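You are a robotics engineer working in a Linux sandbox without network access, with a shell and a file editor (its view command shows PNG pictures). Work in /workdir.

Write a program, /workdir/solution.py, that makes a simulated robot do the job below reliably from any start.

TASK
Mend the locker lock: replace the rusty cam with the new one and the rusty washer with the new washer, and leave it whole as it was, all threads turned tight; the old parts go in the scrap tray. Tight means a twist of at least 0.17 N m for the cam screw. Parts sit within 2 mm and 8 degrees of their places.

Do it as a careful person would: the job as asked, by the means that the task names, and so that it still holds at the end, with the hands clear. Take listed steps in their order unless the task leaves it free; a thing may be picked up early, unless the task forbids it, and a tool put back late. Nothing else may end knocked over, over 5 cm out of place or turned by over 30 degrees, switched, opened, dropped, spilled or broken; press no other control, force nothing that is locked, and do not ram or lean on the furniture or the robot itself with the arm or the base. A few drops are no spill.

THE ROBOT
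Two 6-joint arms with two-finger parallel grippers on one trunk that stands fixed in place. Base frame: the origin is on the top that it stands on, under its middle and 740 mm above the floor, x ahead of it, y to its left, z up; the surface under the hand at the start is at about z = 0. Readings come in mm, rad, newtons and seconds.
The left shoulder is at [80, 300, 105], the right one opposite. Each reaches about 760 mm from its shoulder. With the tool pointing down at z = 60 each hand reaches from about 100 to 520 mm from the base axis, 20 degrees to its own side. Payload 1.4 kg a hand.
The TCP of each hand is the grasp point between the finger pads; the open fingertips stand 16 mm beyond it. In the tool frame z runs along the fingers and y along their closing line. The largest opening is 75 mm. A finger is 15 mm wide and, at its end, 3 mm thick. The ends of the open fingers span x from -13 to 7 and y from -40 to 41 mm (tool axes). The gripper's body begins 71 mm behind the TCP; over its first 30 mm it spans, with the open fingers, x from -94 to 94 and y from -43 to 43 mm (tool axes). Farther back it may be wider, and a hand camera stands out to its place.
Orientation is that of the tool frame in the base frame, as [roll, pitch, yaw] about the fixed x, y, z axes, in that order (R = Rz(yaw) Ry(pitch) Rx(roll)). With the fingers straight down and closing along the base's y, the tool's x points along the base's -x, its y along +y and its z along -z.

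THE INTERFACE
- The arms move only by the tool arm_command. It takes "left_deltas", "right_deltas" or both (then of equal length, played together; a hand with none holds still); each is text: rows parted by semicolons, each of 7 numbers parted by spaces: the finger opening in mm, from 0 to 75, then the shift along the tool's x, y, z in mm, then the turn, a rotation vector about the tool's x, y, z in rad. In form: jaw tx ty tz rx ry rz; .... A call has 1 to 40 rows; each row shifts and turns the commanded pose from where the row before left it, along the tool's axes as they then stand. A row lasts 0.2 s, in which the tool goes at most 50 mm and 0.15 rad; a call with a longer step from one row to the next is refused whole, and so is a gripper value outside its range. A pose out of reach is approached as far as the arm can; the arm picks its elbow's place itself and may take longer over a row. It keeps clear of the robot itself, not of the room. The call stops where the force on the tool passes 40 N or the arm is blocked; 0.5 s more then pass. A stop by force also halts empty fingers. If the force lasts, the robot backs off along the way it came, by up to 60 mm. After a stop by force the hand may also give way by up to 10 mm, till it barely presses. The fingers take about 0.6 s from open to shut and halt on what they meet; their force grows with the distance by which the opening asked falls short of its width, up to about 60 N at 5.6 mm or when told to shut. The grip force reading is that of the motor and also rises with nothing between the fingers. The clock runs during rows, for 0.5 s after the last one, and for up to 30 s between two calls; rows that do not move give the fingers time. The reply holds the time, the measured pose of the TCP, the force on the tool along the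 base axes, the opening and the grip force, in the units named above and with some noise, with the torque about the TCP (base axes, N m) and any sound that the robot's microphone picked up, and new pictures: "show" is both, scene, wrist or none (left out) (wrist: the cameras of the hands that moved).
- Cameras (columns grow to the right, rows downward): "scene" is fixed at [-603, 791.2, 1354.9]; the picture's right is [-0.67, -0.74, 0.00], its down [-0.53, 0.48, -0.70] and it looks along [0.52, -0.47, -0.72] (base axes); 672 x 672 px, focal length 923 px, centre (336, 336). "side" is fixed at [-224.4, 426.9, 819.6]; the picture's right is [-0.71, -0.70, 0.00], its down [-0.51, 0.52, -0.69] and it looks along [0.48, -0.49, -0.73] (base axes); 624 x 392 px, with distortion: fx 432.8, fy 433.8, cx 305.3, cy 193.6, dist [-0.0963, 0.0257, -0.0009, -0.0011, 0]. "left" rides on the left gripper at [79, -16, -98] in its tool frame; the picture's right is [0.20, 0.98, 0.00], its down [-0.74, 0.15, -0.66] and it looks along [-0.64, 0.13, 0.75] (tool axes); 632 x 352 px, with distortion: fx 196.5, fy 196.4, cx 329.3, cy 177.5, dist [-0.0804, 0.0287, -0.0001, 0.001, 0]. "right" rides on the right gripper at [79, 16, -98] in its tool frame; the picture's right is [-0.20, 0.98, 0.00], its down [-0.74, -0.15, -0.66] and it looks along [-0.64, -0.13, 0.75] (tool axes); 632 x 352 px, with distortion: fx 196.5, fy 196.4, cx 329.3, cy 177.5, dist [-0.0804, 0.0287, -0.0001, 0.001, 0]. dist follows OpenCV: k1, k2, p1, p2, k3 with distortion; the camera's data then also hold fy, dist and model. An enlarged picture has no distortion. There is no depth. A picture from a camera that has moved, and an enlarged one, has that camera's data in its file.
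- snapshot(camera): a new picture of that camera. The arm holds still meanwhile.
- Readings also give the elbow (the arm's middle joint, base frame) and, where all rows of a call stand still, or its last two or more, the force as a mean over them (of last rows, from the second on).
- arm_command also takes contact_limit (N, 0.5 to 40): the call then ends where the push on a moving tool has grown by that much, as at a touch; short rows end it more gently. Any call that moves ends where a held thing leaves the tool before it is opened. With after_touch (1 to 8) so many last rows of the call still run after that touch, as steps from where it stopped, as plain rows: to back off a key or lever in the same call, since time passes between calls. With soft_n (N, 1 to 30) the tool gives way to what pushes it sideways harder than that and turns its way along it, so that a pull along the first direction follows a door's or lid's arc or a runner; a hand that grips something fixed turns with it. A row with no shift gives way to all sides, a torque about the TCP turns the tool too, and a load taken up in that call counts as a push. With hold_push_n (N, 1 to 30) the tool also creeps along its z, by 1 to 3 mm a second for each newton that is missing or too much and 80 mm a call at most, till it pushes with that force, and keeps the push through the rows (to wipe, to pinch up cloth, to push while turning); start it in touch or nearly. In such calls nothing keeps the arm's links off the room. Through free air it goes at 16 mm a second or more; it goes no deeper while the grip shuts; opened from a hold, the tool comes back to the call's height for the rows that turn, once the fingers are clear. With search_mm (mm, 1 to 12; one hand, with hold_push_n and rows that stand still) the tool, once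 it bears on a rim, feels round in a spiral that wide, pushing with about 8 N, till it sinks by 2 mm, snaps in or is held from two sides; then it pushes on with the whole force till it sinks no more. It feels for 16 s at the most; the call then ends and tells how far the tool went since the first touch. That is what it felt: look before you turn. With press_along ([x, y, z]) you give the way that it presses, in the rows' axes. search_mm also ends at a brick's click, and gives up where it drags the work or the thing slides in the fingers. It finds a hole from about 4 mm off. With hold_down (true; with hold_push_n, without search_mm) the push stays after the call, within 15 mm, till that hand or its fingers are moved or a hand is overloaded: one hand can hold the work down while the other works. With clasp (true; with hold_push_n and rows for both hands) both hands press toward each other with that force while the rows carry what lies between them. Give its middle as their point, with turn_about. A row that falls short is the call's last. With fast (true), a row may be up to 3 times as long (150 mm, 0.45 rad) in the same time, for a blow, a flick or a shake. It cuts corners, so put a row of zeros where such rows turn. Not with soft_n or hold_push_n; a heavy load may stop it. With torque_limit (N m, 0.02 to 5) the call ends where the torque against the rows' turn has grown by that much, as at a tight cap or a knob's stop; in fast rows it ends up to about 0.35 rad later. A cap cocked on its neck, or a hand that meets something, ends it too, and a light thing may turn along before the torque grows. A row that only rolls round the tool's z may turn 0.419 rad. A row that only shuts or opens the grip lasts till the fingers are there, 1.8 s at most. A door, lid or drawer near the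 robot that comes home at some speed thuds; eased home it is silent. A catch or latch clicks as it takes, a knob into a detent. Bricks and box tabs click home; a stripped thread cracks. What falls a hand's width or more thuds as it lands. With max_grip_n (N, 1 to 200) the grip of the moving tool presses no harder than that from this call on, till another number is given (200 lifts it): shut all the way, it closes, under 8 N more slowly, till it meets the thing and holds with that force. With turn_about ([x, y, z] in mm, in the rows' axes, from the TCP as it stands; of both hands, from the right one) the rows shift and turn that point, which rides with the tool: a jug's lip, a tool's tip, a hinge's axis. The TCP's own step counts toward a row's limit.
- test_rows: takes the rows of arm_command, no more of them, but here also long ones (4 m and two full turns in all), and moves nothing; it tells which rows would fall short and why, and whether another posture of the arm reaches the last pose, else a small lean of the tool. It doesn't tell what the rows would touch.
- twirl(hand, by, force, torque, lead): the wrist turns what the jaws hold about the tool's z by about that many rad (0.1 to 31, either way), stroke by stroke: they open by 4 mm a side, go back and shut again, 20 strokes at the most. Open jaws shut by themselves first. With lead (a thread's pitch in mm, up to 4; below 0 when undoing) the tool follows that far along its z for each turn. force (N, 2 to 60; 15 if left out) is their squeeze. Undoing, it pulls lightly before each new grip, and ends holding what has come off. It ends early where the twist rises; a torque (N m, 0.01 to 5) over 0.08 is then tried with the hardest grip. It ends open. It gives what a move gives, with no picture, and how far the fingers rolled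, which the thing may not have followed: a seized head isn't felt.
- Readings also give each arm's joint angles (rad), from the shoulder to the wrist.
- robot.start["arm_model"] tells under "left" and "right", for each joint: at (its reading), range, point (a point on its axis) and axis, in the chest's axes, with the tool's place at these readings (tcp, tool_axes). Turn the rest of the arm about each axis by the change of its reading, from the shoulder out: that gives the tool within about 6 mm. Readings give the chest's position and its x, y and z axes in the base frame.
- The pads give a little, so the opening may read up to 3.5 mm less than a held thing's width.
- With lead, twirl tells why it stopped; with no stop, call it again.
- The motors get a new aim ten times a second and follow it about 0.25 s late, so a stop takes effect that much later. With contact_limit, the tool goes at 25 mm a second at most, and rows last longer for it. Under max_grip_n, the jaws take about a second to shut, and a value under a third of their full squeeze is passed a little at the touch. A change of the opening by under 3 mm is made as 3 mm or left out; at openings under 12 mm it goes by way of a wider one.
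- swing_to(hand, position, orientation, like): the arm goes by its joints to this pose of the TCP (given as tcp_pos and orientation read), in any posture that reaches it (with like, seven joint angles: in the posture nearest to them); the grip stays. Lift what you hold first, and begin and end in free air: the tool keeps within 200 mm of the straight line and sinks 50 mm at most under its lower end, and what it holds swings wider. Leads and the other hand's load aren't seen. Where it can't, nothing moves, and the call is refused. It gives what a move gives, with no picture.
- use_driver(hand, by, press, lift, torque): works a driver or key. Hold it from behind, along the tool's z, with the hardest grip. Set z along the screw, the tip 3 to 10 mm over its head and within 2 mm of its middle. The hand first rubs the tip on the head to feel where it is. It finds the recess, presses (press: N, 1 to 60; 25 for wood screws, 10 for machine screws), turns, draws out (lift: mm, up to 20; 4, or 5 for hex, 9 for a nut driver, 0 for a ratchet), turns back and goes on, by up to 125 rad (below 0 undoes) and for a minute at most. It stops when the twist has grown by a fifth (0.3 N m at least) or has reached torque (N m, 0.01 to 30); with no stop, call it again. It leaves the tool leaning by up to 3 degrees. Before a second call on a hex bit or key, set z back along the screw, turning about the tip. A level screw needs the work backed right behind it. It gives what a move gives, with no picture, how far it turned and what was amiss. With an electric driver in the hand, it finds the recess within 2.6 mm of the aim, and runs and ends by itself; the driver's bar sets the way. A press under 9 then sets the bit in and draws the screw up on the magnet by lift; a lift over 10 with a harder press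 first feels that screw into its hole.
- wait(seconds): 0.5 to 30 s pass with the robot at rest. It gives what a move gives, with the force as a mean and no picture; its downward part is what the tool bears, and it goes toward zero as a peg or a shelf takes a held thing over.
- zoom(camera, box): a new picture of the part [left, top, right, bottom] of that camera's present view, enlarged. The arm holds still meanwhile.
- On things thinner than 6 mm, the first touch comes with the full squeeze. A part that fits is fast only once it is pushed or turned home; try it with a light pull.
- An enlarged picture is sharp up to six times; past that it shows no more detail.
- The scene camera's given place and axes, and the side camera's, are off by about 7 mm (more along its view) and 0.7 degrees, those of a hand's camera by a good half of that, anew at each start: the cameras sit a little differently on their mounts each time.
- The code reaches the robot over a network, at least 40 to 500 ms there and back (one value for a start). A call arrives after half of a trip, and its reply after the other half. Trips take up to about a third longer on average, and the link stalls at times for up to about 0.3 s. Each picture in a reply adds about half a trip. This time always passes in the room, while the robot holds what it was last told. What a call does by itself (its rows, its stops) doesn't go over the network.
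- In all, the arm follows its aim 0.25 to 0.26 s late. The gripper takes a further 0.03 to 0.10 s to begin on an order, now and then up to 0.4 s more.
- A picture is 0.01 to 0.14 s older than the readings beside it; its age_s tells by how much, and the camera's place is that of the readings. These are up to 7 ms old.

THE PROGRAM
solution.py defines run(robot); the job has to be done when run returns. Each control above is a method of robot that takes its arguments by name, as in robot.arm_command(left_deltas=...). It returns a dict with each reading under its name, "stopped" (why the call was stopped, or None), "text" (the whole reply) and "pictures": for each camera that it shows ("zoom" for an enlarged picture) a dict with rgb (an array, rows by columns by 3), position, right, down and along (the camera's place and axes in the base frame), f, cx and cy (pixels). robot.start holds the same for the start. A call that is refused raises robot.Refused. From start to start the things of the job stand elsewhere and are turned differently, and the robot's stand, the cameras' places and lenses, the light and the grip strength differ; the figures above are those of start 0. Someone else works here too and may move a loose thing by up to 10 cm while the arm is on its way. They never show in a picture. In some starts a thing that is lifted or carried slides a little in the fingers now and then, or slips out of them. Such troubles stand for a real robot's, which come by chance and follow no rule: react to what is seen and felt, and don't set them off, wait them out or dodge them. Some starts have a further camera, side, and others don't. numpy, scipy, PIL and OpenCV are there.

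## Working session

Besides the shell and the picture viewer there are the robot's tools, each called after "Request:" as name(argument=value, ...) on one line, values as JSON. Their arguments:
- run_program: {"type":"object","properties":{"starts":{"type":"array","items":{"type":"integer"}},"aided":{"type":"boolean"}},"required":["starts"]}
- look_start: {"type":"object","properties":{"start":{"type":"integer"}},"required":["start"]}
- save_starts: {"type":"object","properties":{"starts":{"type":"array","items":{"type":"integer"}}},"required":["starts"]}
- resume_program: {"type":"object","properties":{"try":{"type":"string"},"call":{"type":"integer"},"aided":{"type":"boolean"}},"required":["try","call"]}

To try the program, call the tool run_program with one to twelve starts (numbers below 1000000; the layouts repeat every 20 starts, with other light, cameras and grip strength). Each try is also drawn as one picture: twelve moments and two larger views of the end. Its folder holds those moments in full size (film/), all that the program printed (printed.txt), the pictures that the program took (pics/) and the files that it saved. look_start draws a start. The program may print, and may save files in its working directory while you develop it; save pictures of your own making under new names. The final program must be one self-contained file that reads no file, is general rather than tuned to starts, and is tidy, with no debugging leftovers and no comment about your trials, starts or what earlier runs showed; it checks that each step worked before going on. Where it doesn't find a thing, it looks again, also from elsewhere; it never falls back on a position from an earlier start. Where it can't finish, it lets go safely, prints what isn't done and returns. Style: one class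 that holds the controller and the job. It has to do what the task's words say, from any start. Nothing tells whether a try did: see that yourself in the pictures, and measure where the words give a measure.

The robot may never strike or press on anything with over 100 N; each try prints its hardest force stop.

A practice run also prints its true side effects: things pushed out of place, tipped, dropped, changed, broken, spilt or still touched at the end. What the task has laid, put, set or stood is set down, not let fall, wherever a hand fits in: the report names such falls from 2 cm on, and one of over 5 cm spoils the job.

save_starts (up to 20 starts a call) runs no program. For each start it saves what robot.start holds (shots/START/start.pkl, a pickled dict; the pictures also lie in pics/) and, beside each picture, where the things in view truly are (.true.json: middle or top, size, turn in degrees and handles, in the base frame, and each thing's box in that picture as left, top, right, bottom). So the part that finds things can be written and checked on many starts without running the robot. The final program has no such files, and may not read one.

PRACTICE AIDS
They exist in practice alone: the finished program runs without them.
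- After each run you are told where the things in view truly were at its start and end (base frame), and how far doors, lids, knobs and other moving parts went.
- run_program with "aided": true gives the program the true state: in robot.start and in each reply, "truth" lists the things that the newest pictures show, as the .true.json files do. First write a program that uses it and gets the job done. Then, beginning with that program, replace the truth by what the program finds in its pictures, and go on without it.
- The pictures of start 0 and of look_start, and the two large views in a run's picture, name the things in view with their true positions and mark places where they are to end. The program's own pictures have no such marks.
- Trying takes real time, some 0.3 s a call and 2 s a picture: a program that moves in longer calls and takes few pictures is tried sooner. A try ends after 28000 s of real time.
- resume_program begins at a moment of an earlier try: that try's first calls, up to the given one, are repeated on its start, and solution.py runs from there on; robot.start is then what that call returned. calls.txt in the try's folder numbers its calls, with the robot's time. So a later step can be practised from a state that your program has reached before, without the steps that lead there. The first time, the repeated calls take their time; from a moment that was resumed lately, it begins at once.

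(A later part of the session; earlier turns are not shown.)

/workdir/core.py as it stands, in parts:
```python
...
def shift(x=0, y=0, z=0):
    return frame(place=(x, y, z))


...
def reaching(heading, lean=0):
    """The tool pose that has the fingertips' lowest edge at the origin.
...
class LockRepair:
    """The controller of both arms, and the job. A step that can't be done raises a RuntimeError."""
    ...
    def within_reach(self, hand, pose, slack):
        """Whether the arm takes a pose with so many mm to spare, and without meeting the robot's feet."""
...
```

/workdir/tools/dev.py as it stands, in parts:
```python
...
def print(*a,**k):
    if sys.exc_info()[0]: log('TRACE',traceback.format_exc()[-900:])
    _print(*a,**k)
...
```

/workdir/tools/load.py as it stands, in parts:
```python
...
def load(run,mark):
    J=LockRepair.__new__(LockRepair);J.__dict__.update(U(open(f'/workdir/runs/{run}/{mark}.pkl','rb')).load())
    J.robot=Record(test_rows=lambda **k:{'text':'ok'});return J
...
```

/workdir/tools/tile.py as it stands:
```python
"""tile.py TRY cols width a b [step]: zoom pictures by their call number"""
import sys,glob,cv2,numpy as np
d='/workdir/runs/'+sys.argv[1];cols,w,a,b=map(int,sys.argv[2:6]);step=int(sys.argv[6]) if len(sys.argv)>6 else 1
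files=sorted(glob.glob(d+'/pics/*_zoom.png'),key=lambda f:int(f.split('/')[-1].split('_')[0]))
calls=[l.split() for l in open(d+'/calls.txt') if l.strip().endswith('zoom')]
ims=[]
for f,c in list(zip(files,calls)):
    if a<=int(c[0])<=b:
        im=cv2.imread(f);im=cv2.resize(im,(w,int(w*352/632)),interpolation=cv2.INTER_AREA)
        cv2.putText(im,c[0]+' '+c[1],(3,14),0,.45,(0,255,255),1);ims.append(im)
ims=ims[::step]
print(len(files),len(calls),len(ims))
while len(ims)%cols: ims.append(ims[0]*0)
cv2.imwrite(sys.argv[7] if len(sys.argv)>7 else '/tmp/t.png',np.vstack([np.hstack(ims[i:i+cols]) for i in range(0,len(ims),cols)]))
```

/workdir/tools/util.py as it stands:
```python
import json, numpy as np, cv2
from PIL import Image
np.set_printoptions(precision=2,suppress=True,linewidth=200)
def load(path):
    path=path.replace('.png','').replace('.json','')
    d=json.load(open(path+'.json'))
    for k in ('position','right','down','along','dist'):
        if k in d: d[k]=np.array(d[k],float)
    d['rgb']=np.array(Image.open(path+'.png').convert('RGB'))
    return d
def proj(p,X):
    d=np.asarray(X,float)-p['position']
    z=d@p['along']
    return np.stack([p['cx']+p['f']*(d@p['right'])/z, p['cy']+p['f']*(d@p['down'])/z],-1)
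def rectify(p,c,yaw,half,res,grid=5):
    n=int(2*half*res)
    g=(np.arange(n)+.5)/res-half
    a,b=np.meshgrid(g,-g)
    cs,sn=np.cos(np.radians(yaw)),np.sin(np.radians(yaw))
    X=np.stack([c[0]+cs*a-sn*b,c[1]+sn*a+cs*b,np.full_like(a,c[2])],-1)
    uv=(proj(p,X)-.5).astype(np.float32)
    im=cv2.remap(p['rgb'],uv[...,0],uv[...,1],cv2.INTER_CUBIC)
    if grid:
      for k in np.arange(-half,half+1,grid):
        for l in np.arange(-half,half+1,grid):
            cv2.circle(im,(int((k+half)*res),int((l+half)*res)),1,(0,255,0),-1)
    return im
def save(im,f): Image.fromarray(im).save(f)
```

View /tmp/t1.png

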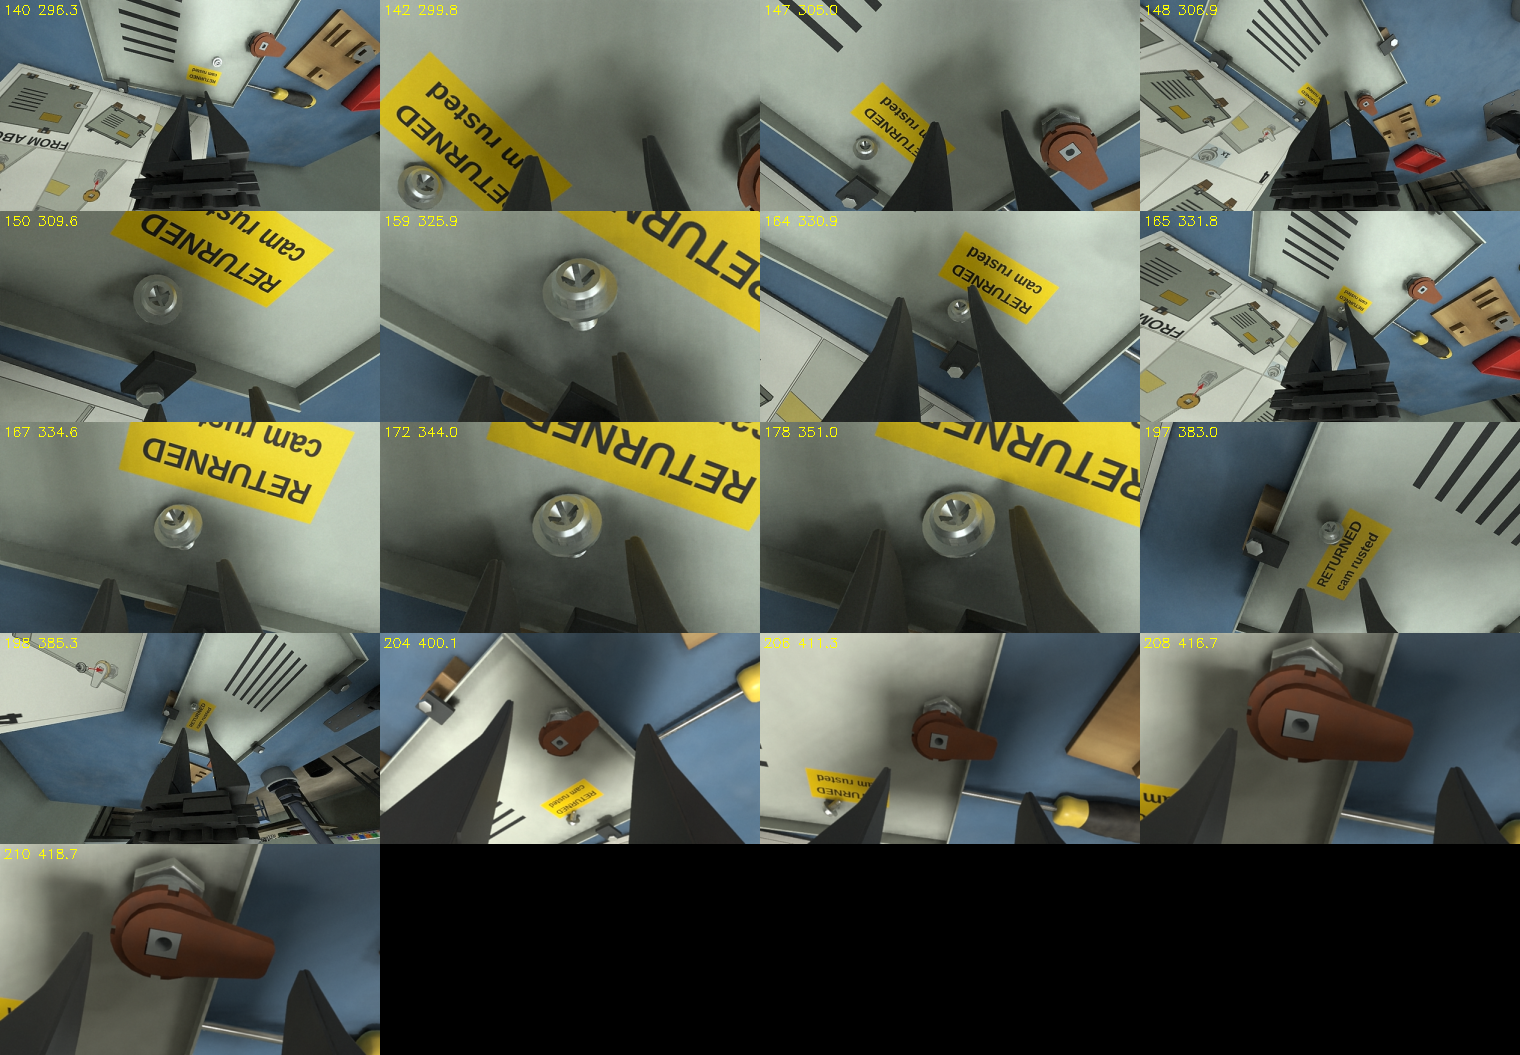

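```bash
cd /workdir; sed -n 185,206p runs/074_start183/calls.txt | tr '\n' ';'; echo; python3 tools/tile.py 074_start188 5 310 148 262 1 /tmp/t1.png; sed -n 140,230p runs/074_start188/calls.txt | awk '{printf "%s:%s:%s ",$1,$2,substr($4,1,2)}'
```

```text
185 360.2 s arm_command;186 361.7 s arm_command;187 366.6 s arm_command;188 370.9 s arm_command;189 375.2 s arm_command;190 376.1 s arm_command;191 377.2 s arm_command;192 378.9 s arm_command;193 379.8 s arm_command;194 381.0 s arm_command;195 381.9 s swing_to;196 382.8 s swing_to;197 383.0 s zoom;198 385.3 s zoom;199 392.2 s arm_command;200 397.3 s arm_command;201 398.2 s arm_command;202 399.1 s swing_to;203 400.0 s swing_to;204 400.1 s zoom;205 411.1 s arm_command;206 411.3 s zoom;
851 851 44
140:345.8:ar 141:346.1:zo 142:348.1:ar 143:349.6:ar 144:351.7:ar 145:357.3:ar 146:357.6:zo 147:362.8:ar 148:365.5:ar 149:366.6:ar 150:367.9:ar 151:369.8:ar 152:371.5:ar 153:372.7:sw 154:373.8:sw 155:374.1:zo 156:376.2:te 157:386.0:ar 158:386.4:zo 159:392.9:ar 160:393.3:zo 161:395.2:ar 162:396.8:ar 163:397.2:zo 164:399.2:ar 165:400.7:ar 166:402.1:ar 167:403.7:ar 168:405.2:ar 169:406.7:ar 170:408.1:ar 171:409.7:ar 172:411.0:ar 173:411.4:zo 174:413.4:ar 175:414.9:ar 176:416.4:ar 177:417.8:ar 178:419.3:ar 179:420.8:ar 180:422.3:ar 181:424.4:ar 182:429.4:ar 183:429.7:zo 184:435.0:ar 185:437.8:ar 186:438.8:ar 187:440.1:ar 188:442.0:ar 189:443.8:ar 190:444.8:sw 191:446.0:sw 192:446.4:zo 193:448.8:te 194:450.9:te 195:454.2:ar 196:460.8:ar 197:461.2:zo 198:466.3:ar 199:466.7:zo 200:473.5:ar 201:473.8:zo 202:477.6:ar 203:479.1:ar 204:479.4:zo 205:481.4:ar 206:481.8:zo 207:483.7:ar 208:484.1:zo 209:486.1:ar 210:486.4:zo 211:488.3:ar 212:488.7:zo 213:490.6:ar 214:491.0:zo 215:492.8:ar 216:493.2:zo 217:495.7:ar 218:496.8:ar 219:498.1:ar 220:500.0:ar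 221:507.4:ar 222:507.8:zo 223:510.9:ar 224:512.0:sw 225:513.1:sw 226:513.5:zo 227:515.4:zo 228:517.3:zo 229:518.4:zo 230:519.8:zo 
```

View /tmp/t1.png

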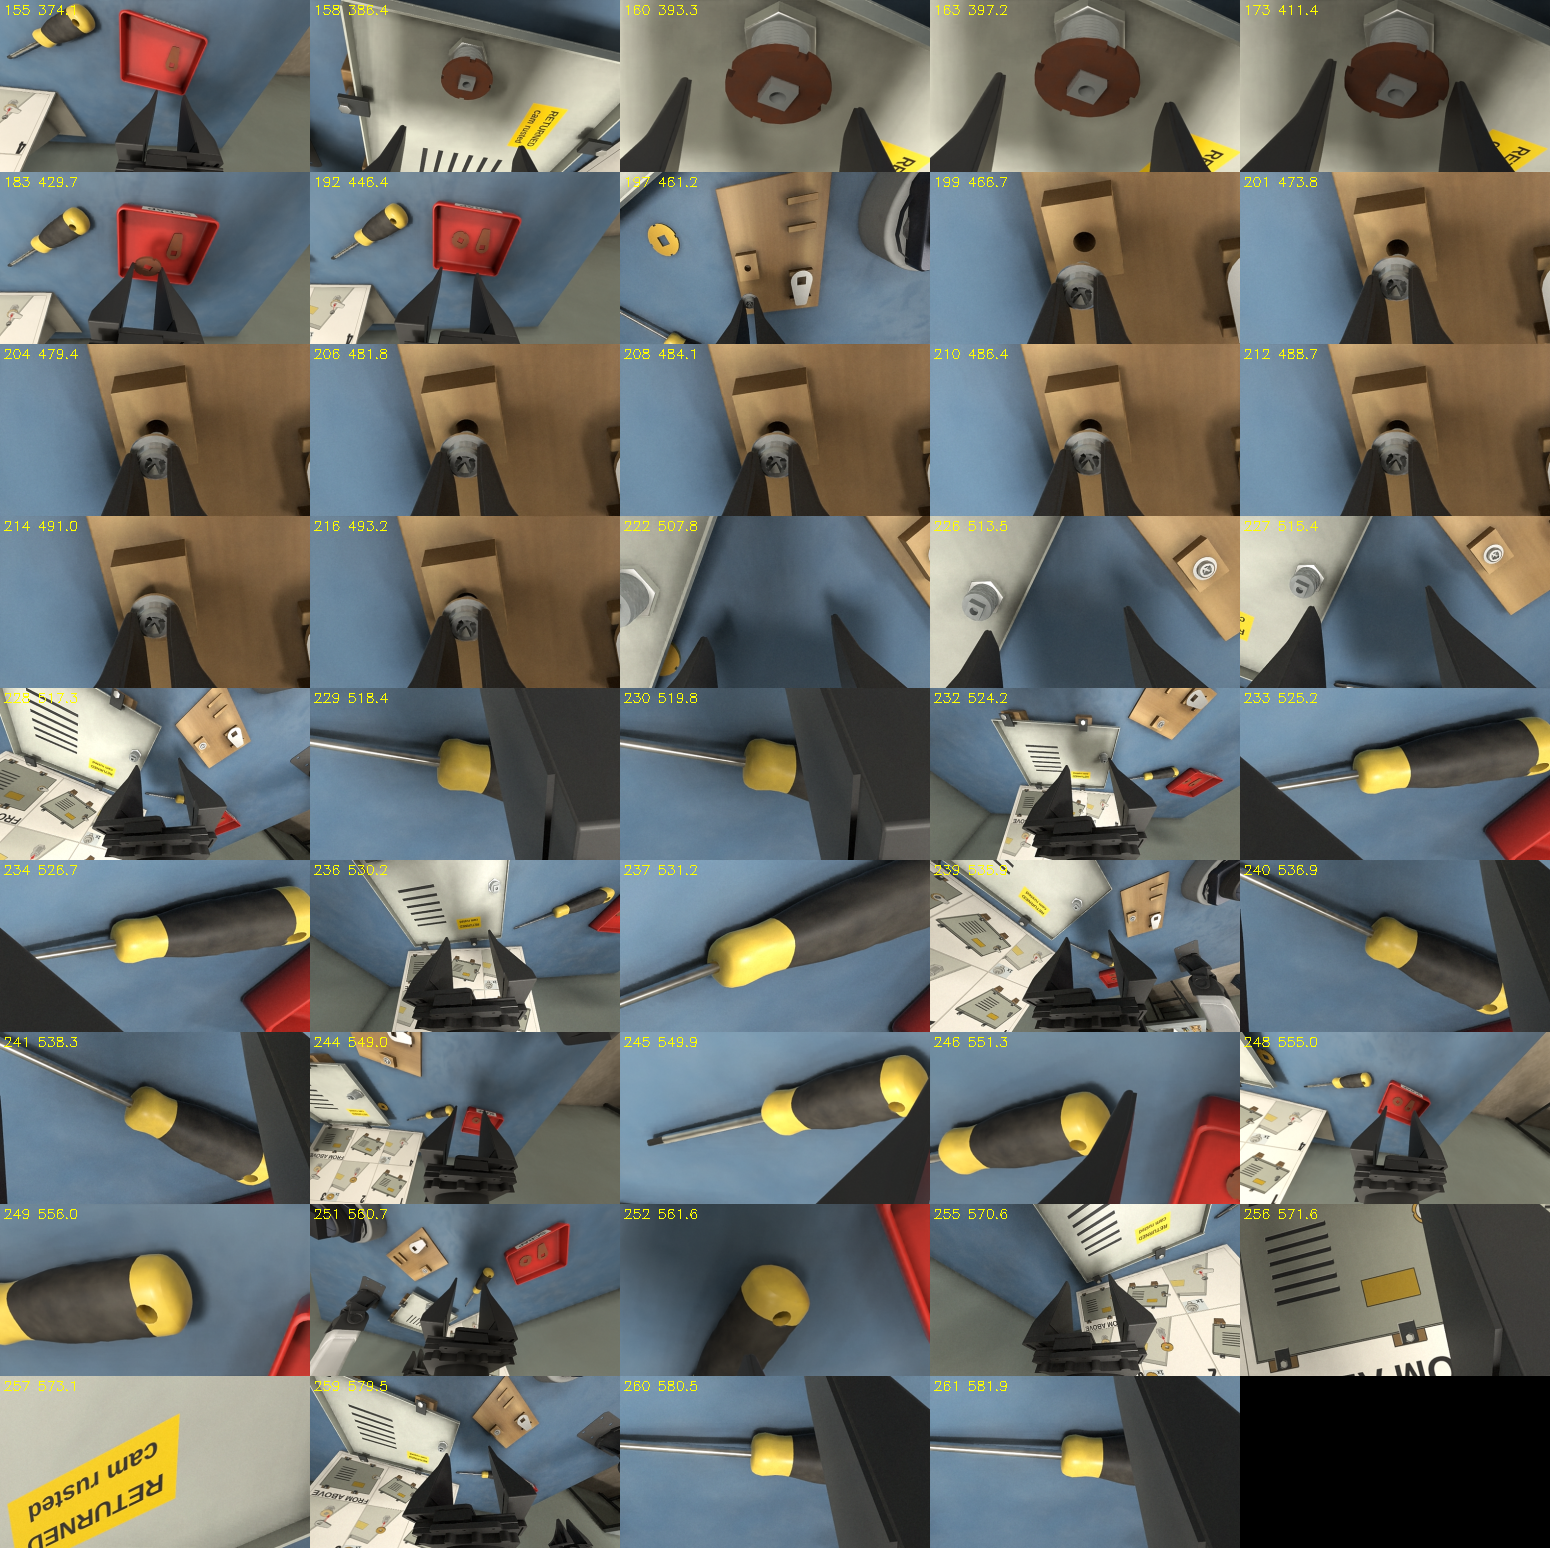

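```bash
cd /workdir; cat tools/data.py | head -40; cat > /tmp/r1.py <<'E'
import sys,pickle; sys.path[:0]=['/workdir','/workdir/tools']
from core import *
np.set_printoptions(precision=2,suppress=True,linewidth=200)
class R:
    start=pickle.load(open('/workdir/shots/0/start.pkl','rb'));Refused=ValueError
    def test_rows(s,**k): return {'text':''}
R.start.setdefault('stopped',None)
J=LockRepair(R());h=J.right
print(h.limits,h.points[0])
for lean in (0,5,10,-10,-20,-31):
  for z in (3,35,60):
    r=250
    while J.within_reach(h,shift(h.points[0,0]+r,h.points[0,1],z)@reaching(0,lean),8): r+=5
    print(lean,z,r,end=' | ')
  print()
E
python3 /tmp/r1.py; python3 tools/tile.py 074_start183 2 700 178 198 1 /tmp/t1.png
```

```text
import sys,json,glob,pickle; sys.path[:0]=['/workdir','/workdir/tools']
import numpy as np,cv2
from util import load,save
import core
from core import *
def shots(run='019',starts=range(10)):
    out=[]
    for s in starts:
        d=f'/workdir/runs/{run}_start{s}'
        L=json.load(open(f'/workdir/shots/{s}/pics/000_scene.true.json'))['things']
        for c in ('side','left','right'): L+=json.load(open(f'/workdir/shots/{s}/pics/000_{c}.true.json'))['things']
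        truth={t['name']:t for t in L}
        for f,(tag,h,T,w) in zip(sorted(glob.glob(d+'/pics/*zoom.png')),json.load(open(d+'/tags.json'))):
            out.append(Record(start=s,file=f,tag=tag,hand=h,pose=np.array(T),width=w,truth=truth))
    return out
def vw(f):
    p=load(f);v=make_view(p,camera_pose(p));v.rgb=p['rgb'];return v
def tile(ims,cols,name='pics/a.png',width=None):
    if width: ims=[cv2.resize(i,(width,i.shape[0]*width//i.shape[1]),interpolation=cv2.INTER_AREA) for i in ims]
    H=max(i.shape[0] for i in ims);W=max(i.shape[1] for i in ims);R=-(-len(ims)//cols)
    o=np.zeros((R*H,cols*W,3),np.uint8)
    for k,i in enumerate(ims): o[k//cols*H:k//cols*H+i.shape[0],k%cols*W:k%cols*W+i.shape[1]]=i
    save(o,'/workdir/'+name)
def overlay(v,items,k=2,crop=None):
    im=cv2.resize(v.rgb,None,fx=k,fy=k,interpolation=cv2.INTER_CUBIC)
    for (sh,T),c in zip(items,[(0,255,0),(255,0,255),(0,255,255),(255,255,0)]):
        for x,y in project(v,apply(T,shown_edges(v,sh,T)[:,:3])): cv2.circle(im,(int(x*k),int(y*k)),1,c,-1)
    if crop is not None:
        x,y=(project(v,crop[0])*k).astype(int);r=int(crop[1]*k*v.focal/np.linalg.norm(crop[0]-v.pose[:3,3]))
        im=cv2.resize(np.pad(im,((r,r),(r,r),(0,0)))[max(y,0):y+2*r,max(x,0):x+2*r],(480,480))
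    return im
[[-2.57  3.  ]
 [-1.52  2.04]
 [ 0.05  3.04]
 [-1.52  1.52]
 [ 0.05  3.09]
 [-2.04  2.04]] [  59.9 -300.1   64.1]
0 3 430 | 0 35 405 | 0 60 375 | 
5 3 465 | 5 35 440 | 5 60 415 | 
10 3 490 | 10 35 470 | 10 60 450 | 
-10 3 360 | -10 35 320 | -10 60 275 | 
-20 3 285 | -20 35 250 | -20 60 250 | 
-31 3 250 | -31 35 250 | -31 60 250 | 
80 80 3
```

View /tmp/t1.png

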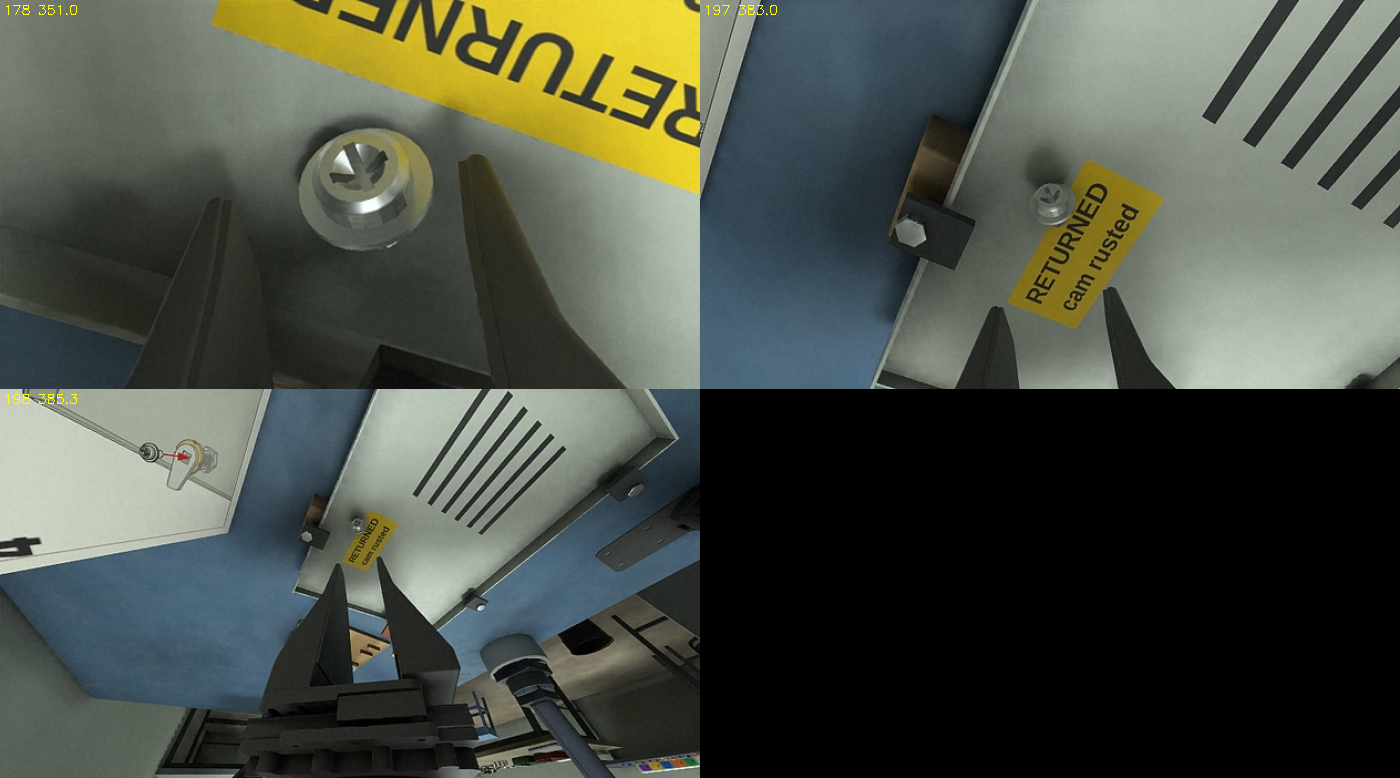

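```bash
cd /workdir; python3 tools/tile.py 074_start188 5 310 262 345 1 /tmp/t1.png; sed -n 262,345p runs/074_start188/calls.txt | awk '{printf "%s:%s:%s ",$1,$2,substr($4,1,2)}'; ls src; cat tools/ed.py; cat tools/sum.sh tools/seg.sh
```

```text
851 851 52
262:586.2:ar 263:586.5:zo 264:587.5:zo 265:592.8:ar 266:593.3:zo 267:600.1:ar 268:600.5:zo 269:603.7:ar 270:604.1:zo 271:609.7:ar 272:610.0:zo 273:610.9:zo 274:612.3:zo 275:616.5:ar 276:616.9:zo 277:618.0:zo 278:628.0:ar 279:633.5:ar 280:633.9:zo 281:636.6:ar 282:637.7:sw 283:638.8:sw 284:639.1:zo 285:641.1:zo 286:643.2:zo 287:644.3:zo 288:647.8:ar 289:648.1:zo 290:649.1:zo 291:650.6:zo 292:653.9:ar 293:654.2:zo 294:655.2:zo 295:659.6:ar 296:660.0:zo 297:661.0:zo 298:662.5:zo 299:668.4:ar 300:672.7:ar 301:673.1:zo 302:674.0:zo 303:675.3:zo 304:678.5:ar 305:679.0:zo 306:679.9:zo 307:684.2:ar 308:684.7:zo 309:685.6:zo 310:691.5:ar 311:694.0:ar 312:694.4:zo 313:695.3:zo 314:696.6:zo 315:702.4:ar 316:702.8:zo 317:703.8:zo 318:705.1:zo 319:709.1:ar 320:709.5:zo 321:710.6:zo 322:715.7:ar 323:716.1:zo 324:722.8:ar 325:723.2:zo 326:724.2:zo 327:727.7:ar 328:728.1:zo 329:733.6:ar 330:734.0:zo 331:735.0:zo 332:736.4:zo 333:740.8:ar 334:741.2:zo 335:742.2:zo 336:750.8:ar 337:757.2:ar 338:757.6:zo 339:760.6:ar 340:761.7:sw 341:762.8:sw 342:763.2:zo 343:765.2:zo 344:767.3:zo 345:768.4:zo 10_geometry.py
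20_shapes.py
30_vision.py
50_controller.py
60_sight.py
70_screw.py
75_parts.py
78_seat.py
90_job.py
def edit(p,*pairs):
    p='/workdir/'+p;s=open(p).read()
    for a,b in pairs:
        if isinstance(a,tuple):
            i=s.index(a[0]);j=s.index(a[1],i) if a[1] else len(s);s=s[:i]+b+s[j:]
        else:
            assert a in s,(p,a);s=s.replace(a,b)
    open(p,'w').write(s)
#!/bin/bash
# sum.sh RUN : one block per start with marks and troubles
for d in /workdir/runs/$1_start*; do echo "== ${d##*start}: $(tail -1 $d/printed.txt | cut -c1-150) [$(tail -1 $d/calls.txt)]"
grep -a "MARK" $d/log.txt | awk '{printf "%s:%s ", $3,$1}' | sed 's/scrap_rusty_/r/g; s/fit_new_new_/n/g; s/_screw//g; s/get_ready/rdy/; s/start_thread/thr/'; echo
grep -a "UNFIN\|STOP\|SOUND\|> False\|regain\|survey" $d/log.txt | grep -av "torque" | cut -c1-110 | head -${2:-8}; done
#!/bin/bash
awk -v a=$2 -v b=$3 '$1>=a && $1<=b' /workdir/runs/$1/log.txt | cut -c1-${4:-130} | sed 's/np.float64//g; s/  */ /g'
```

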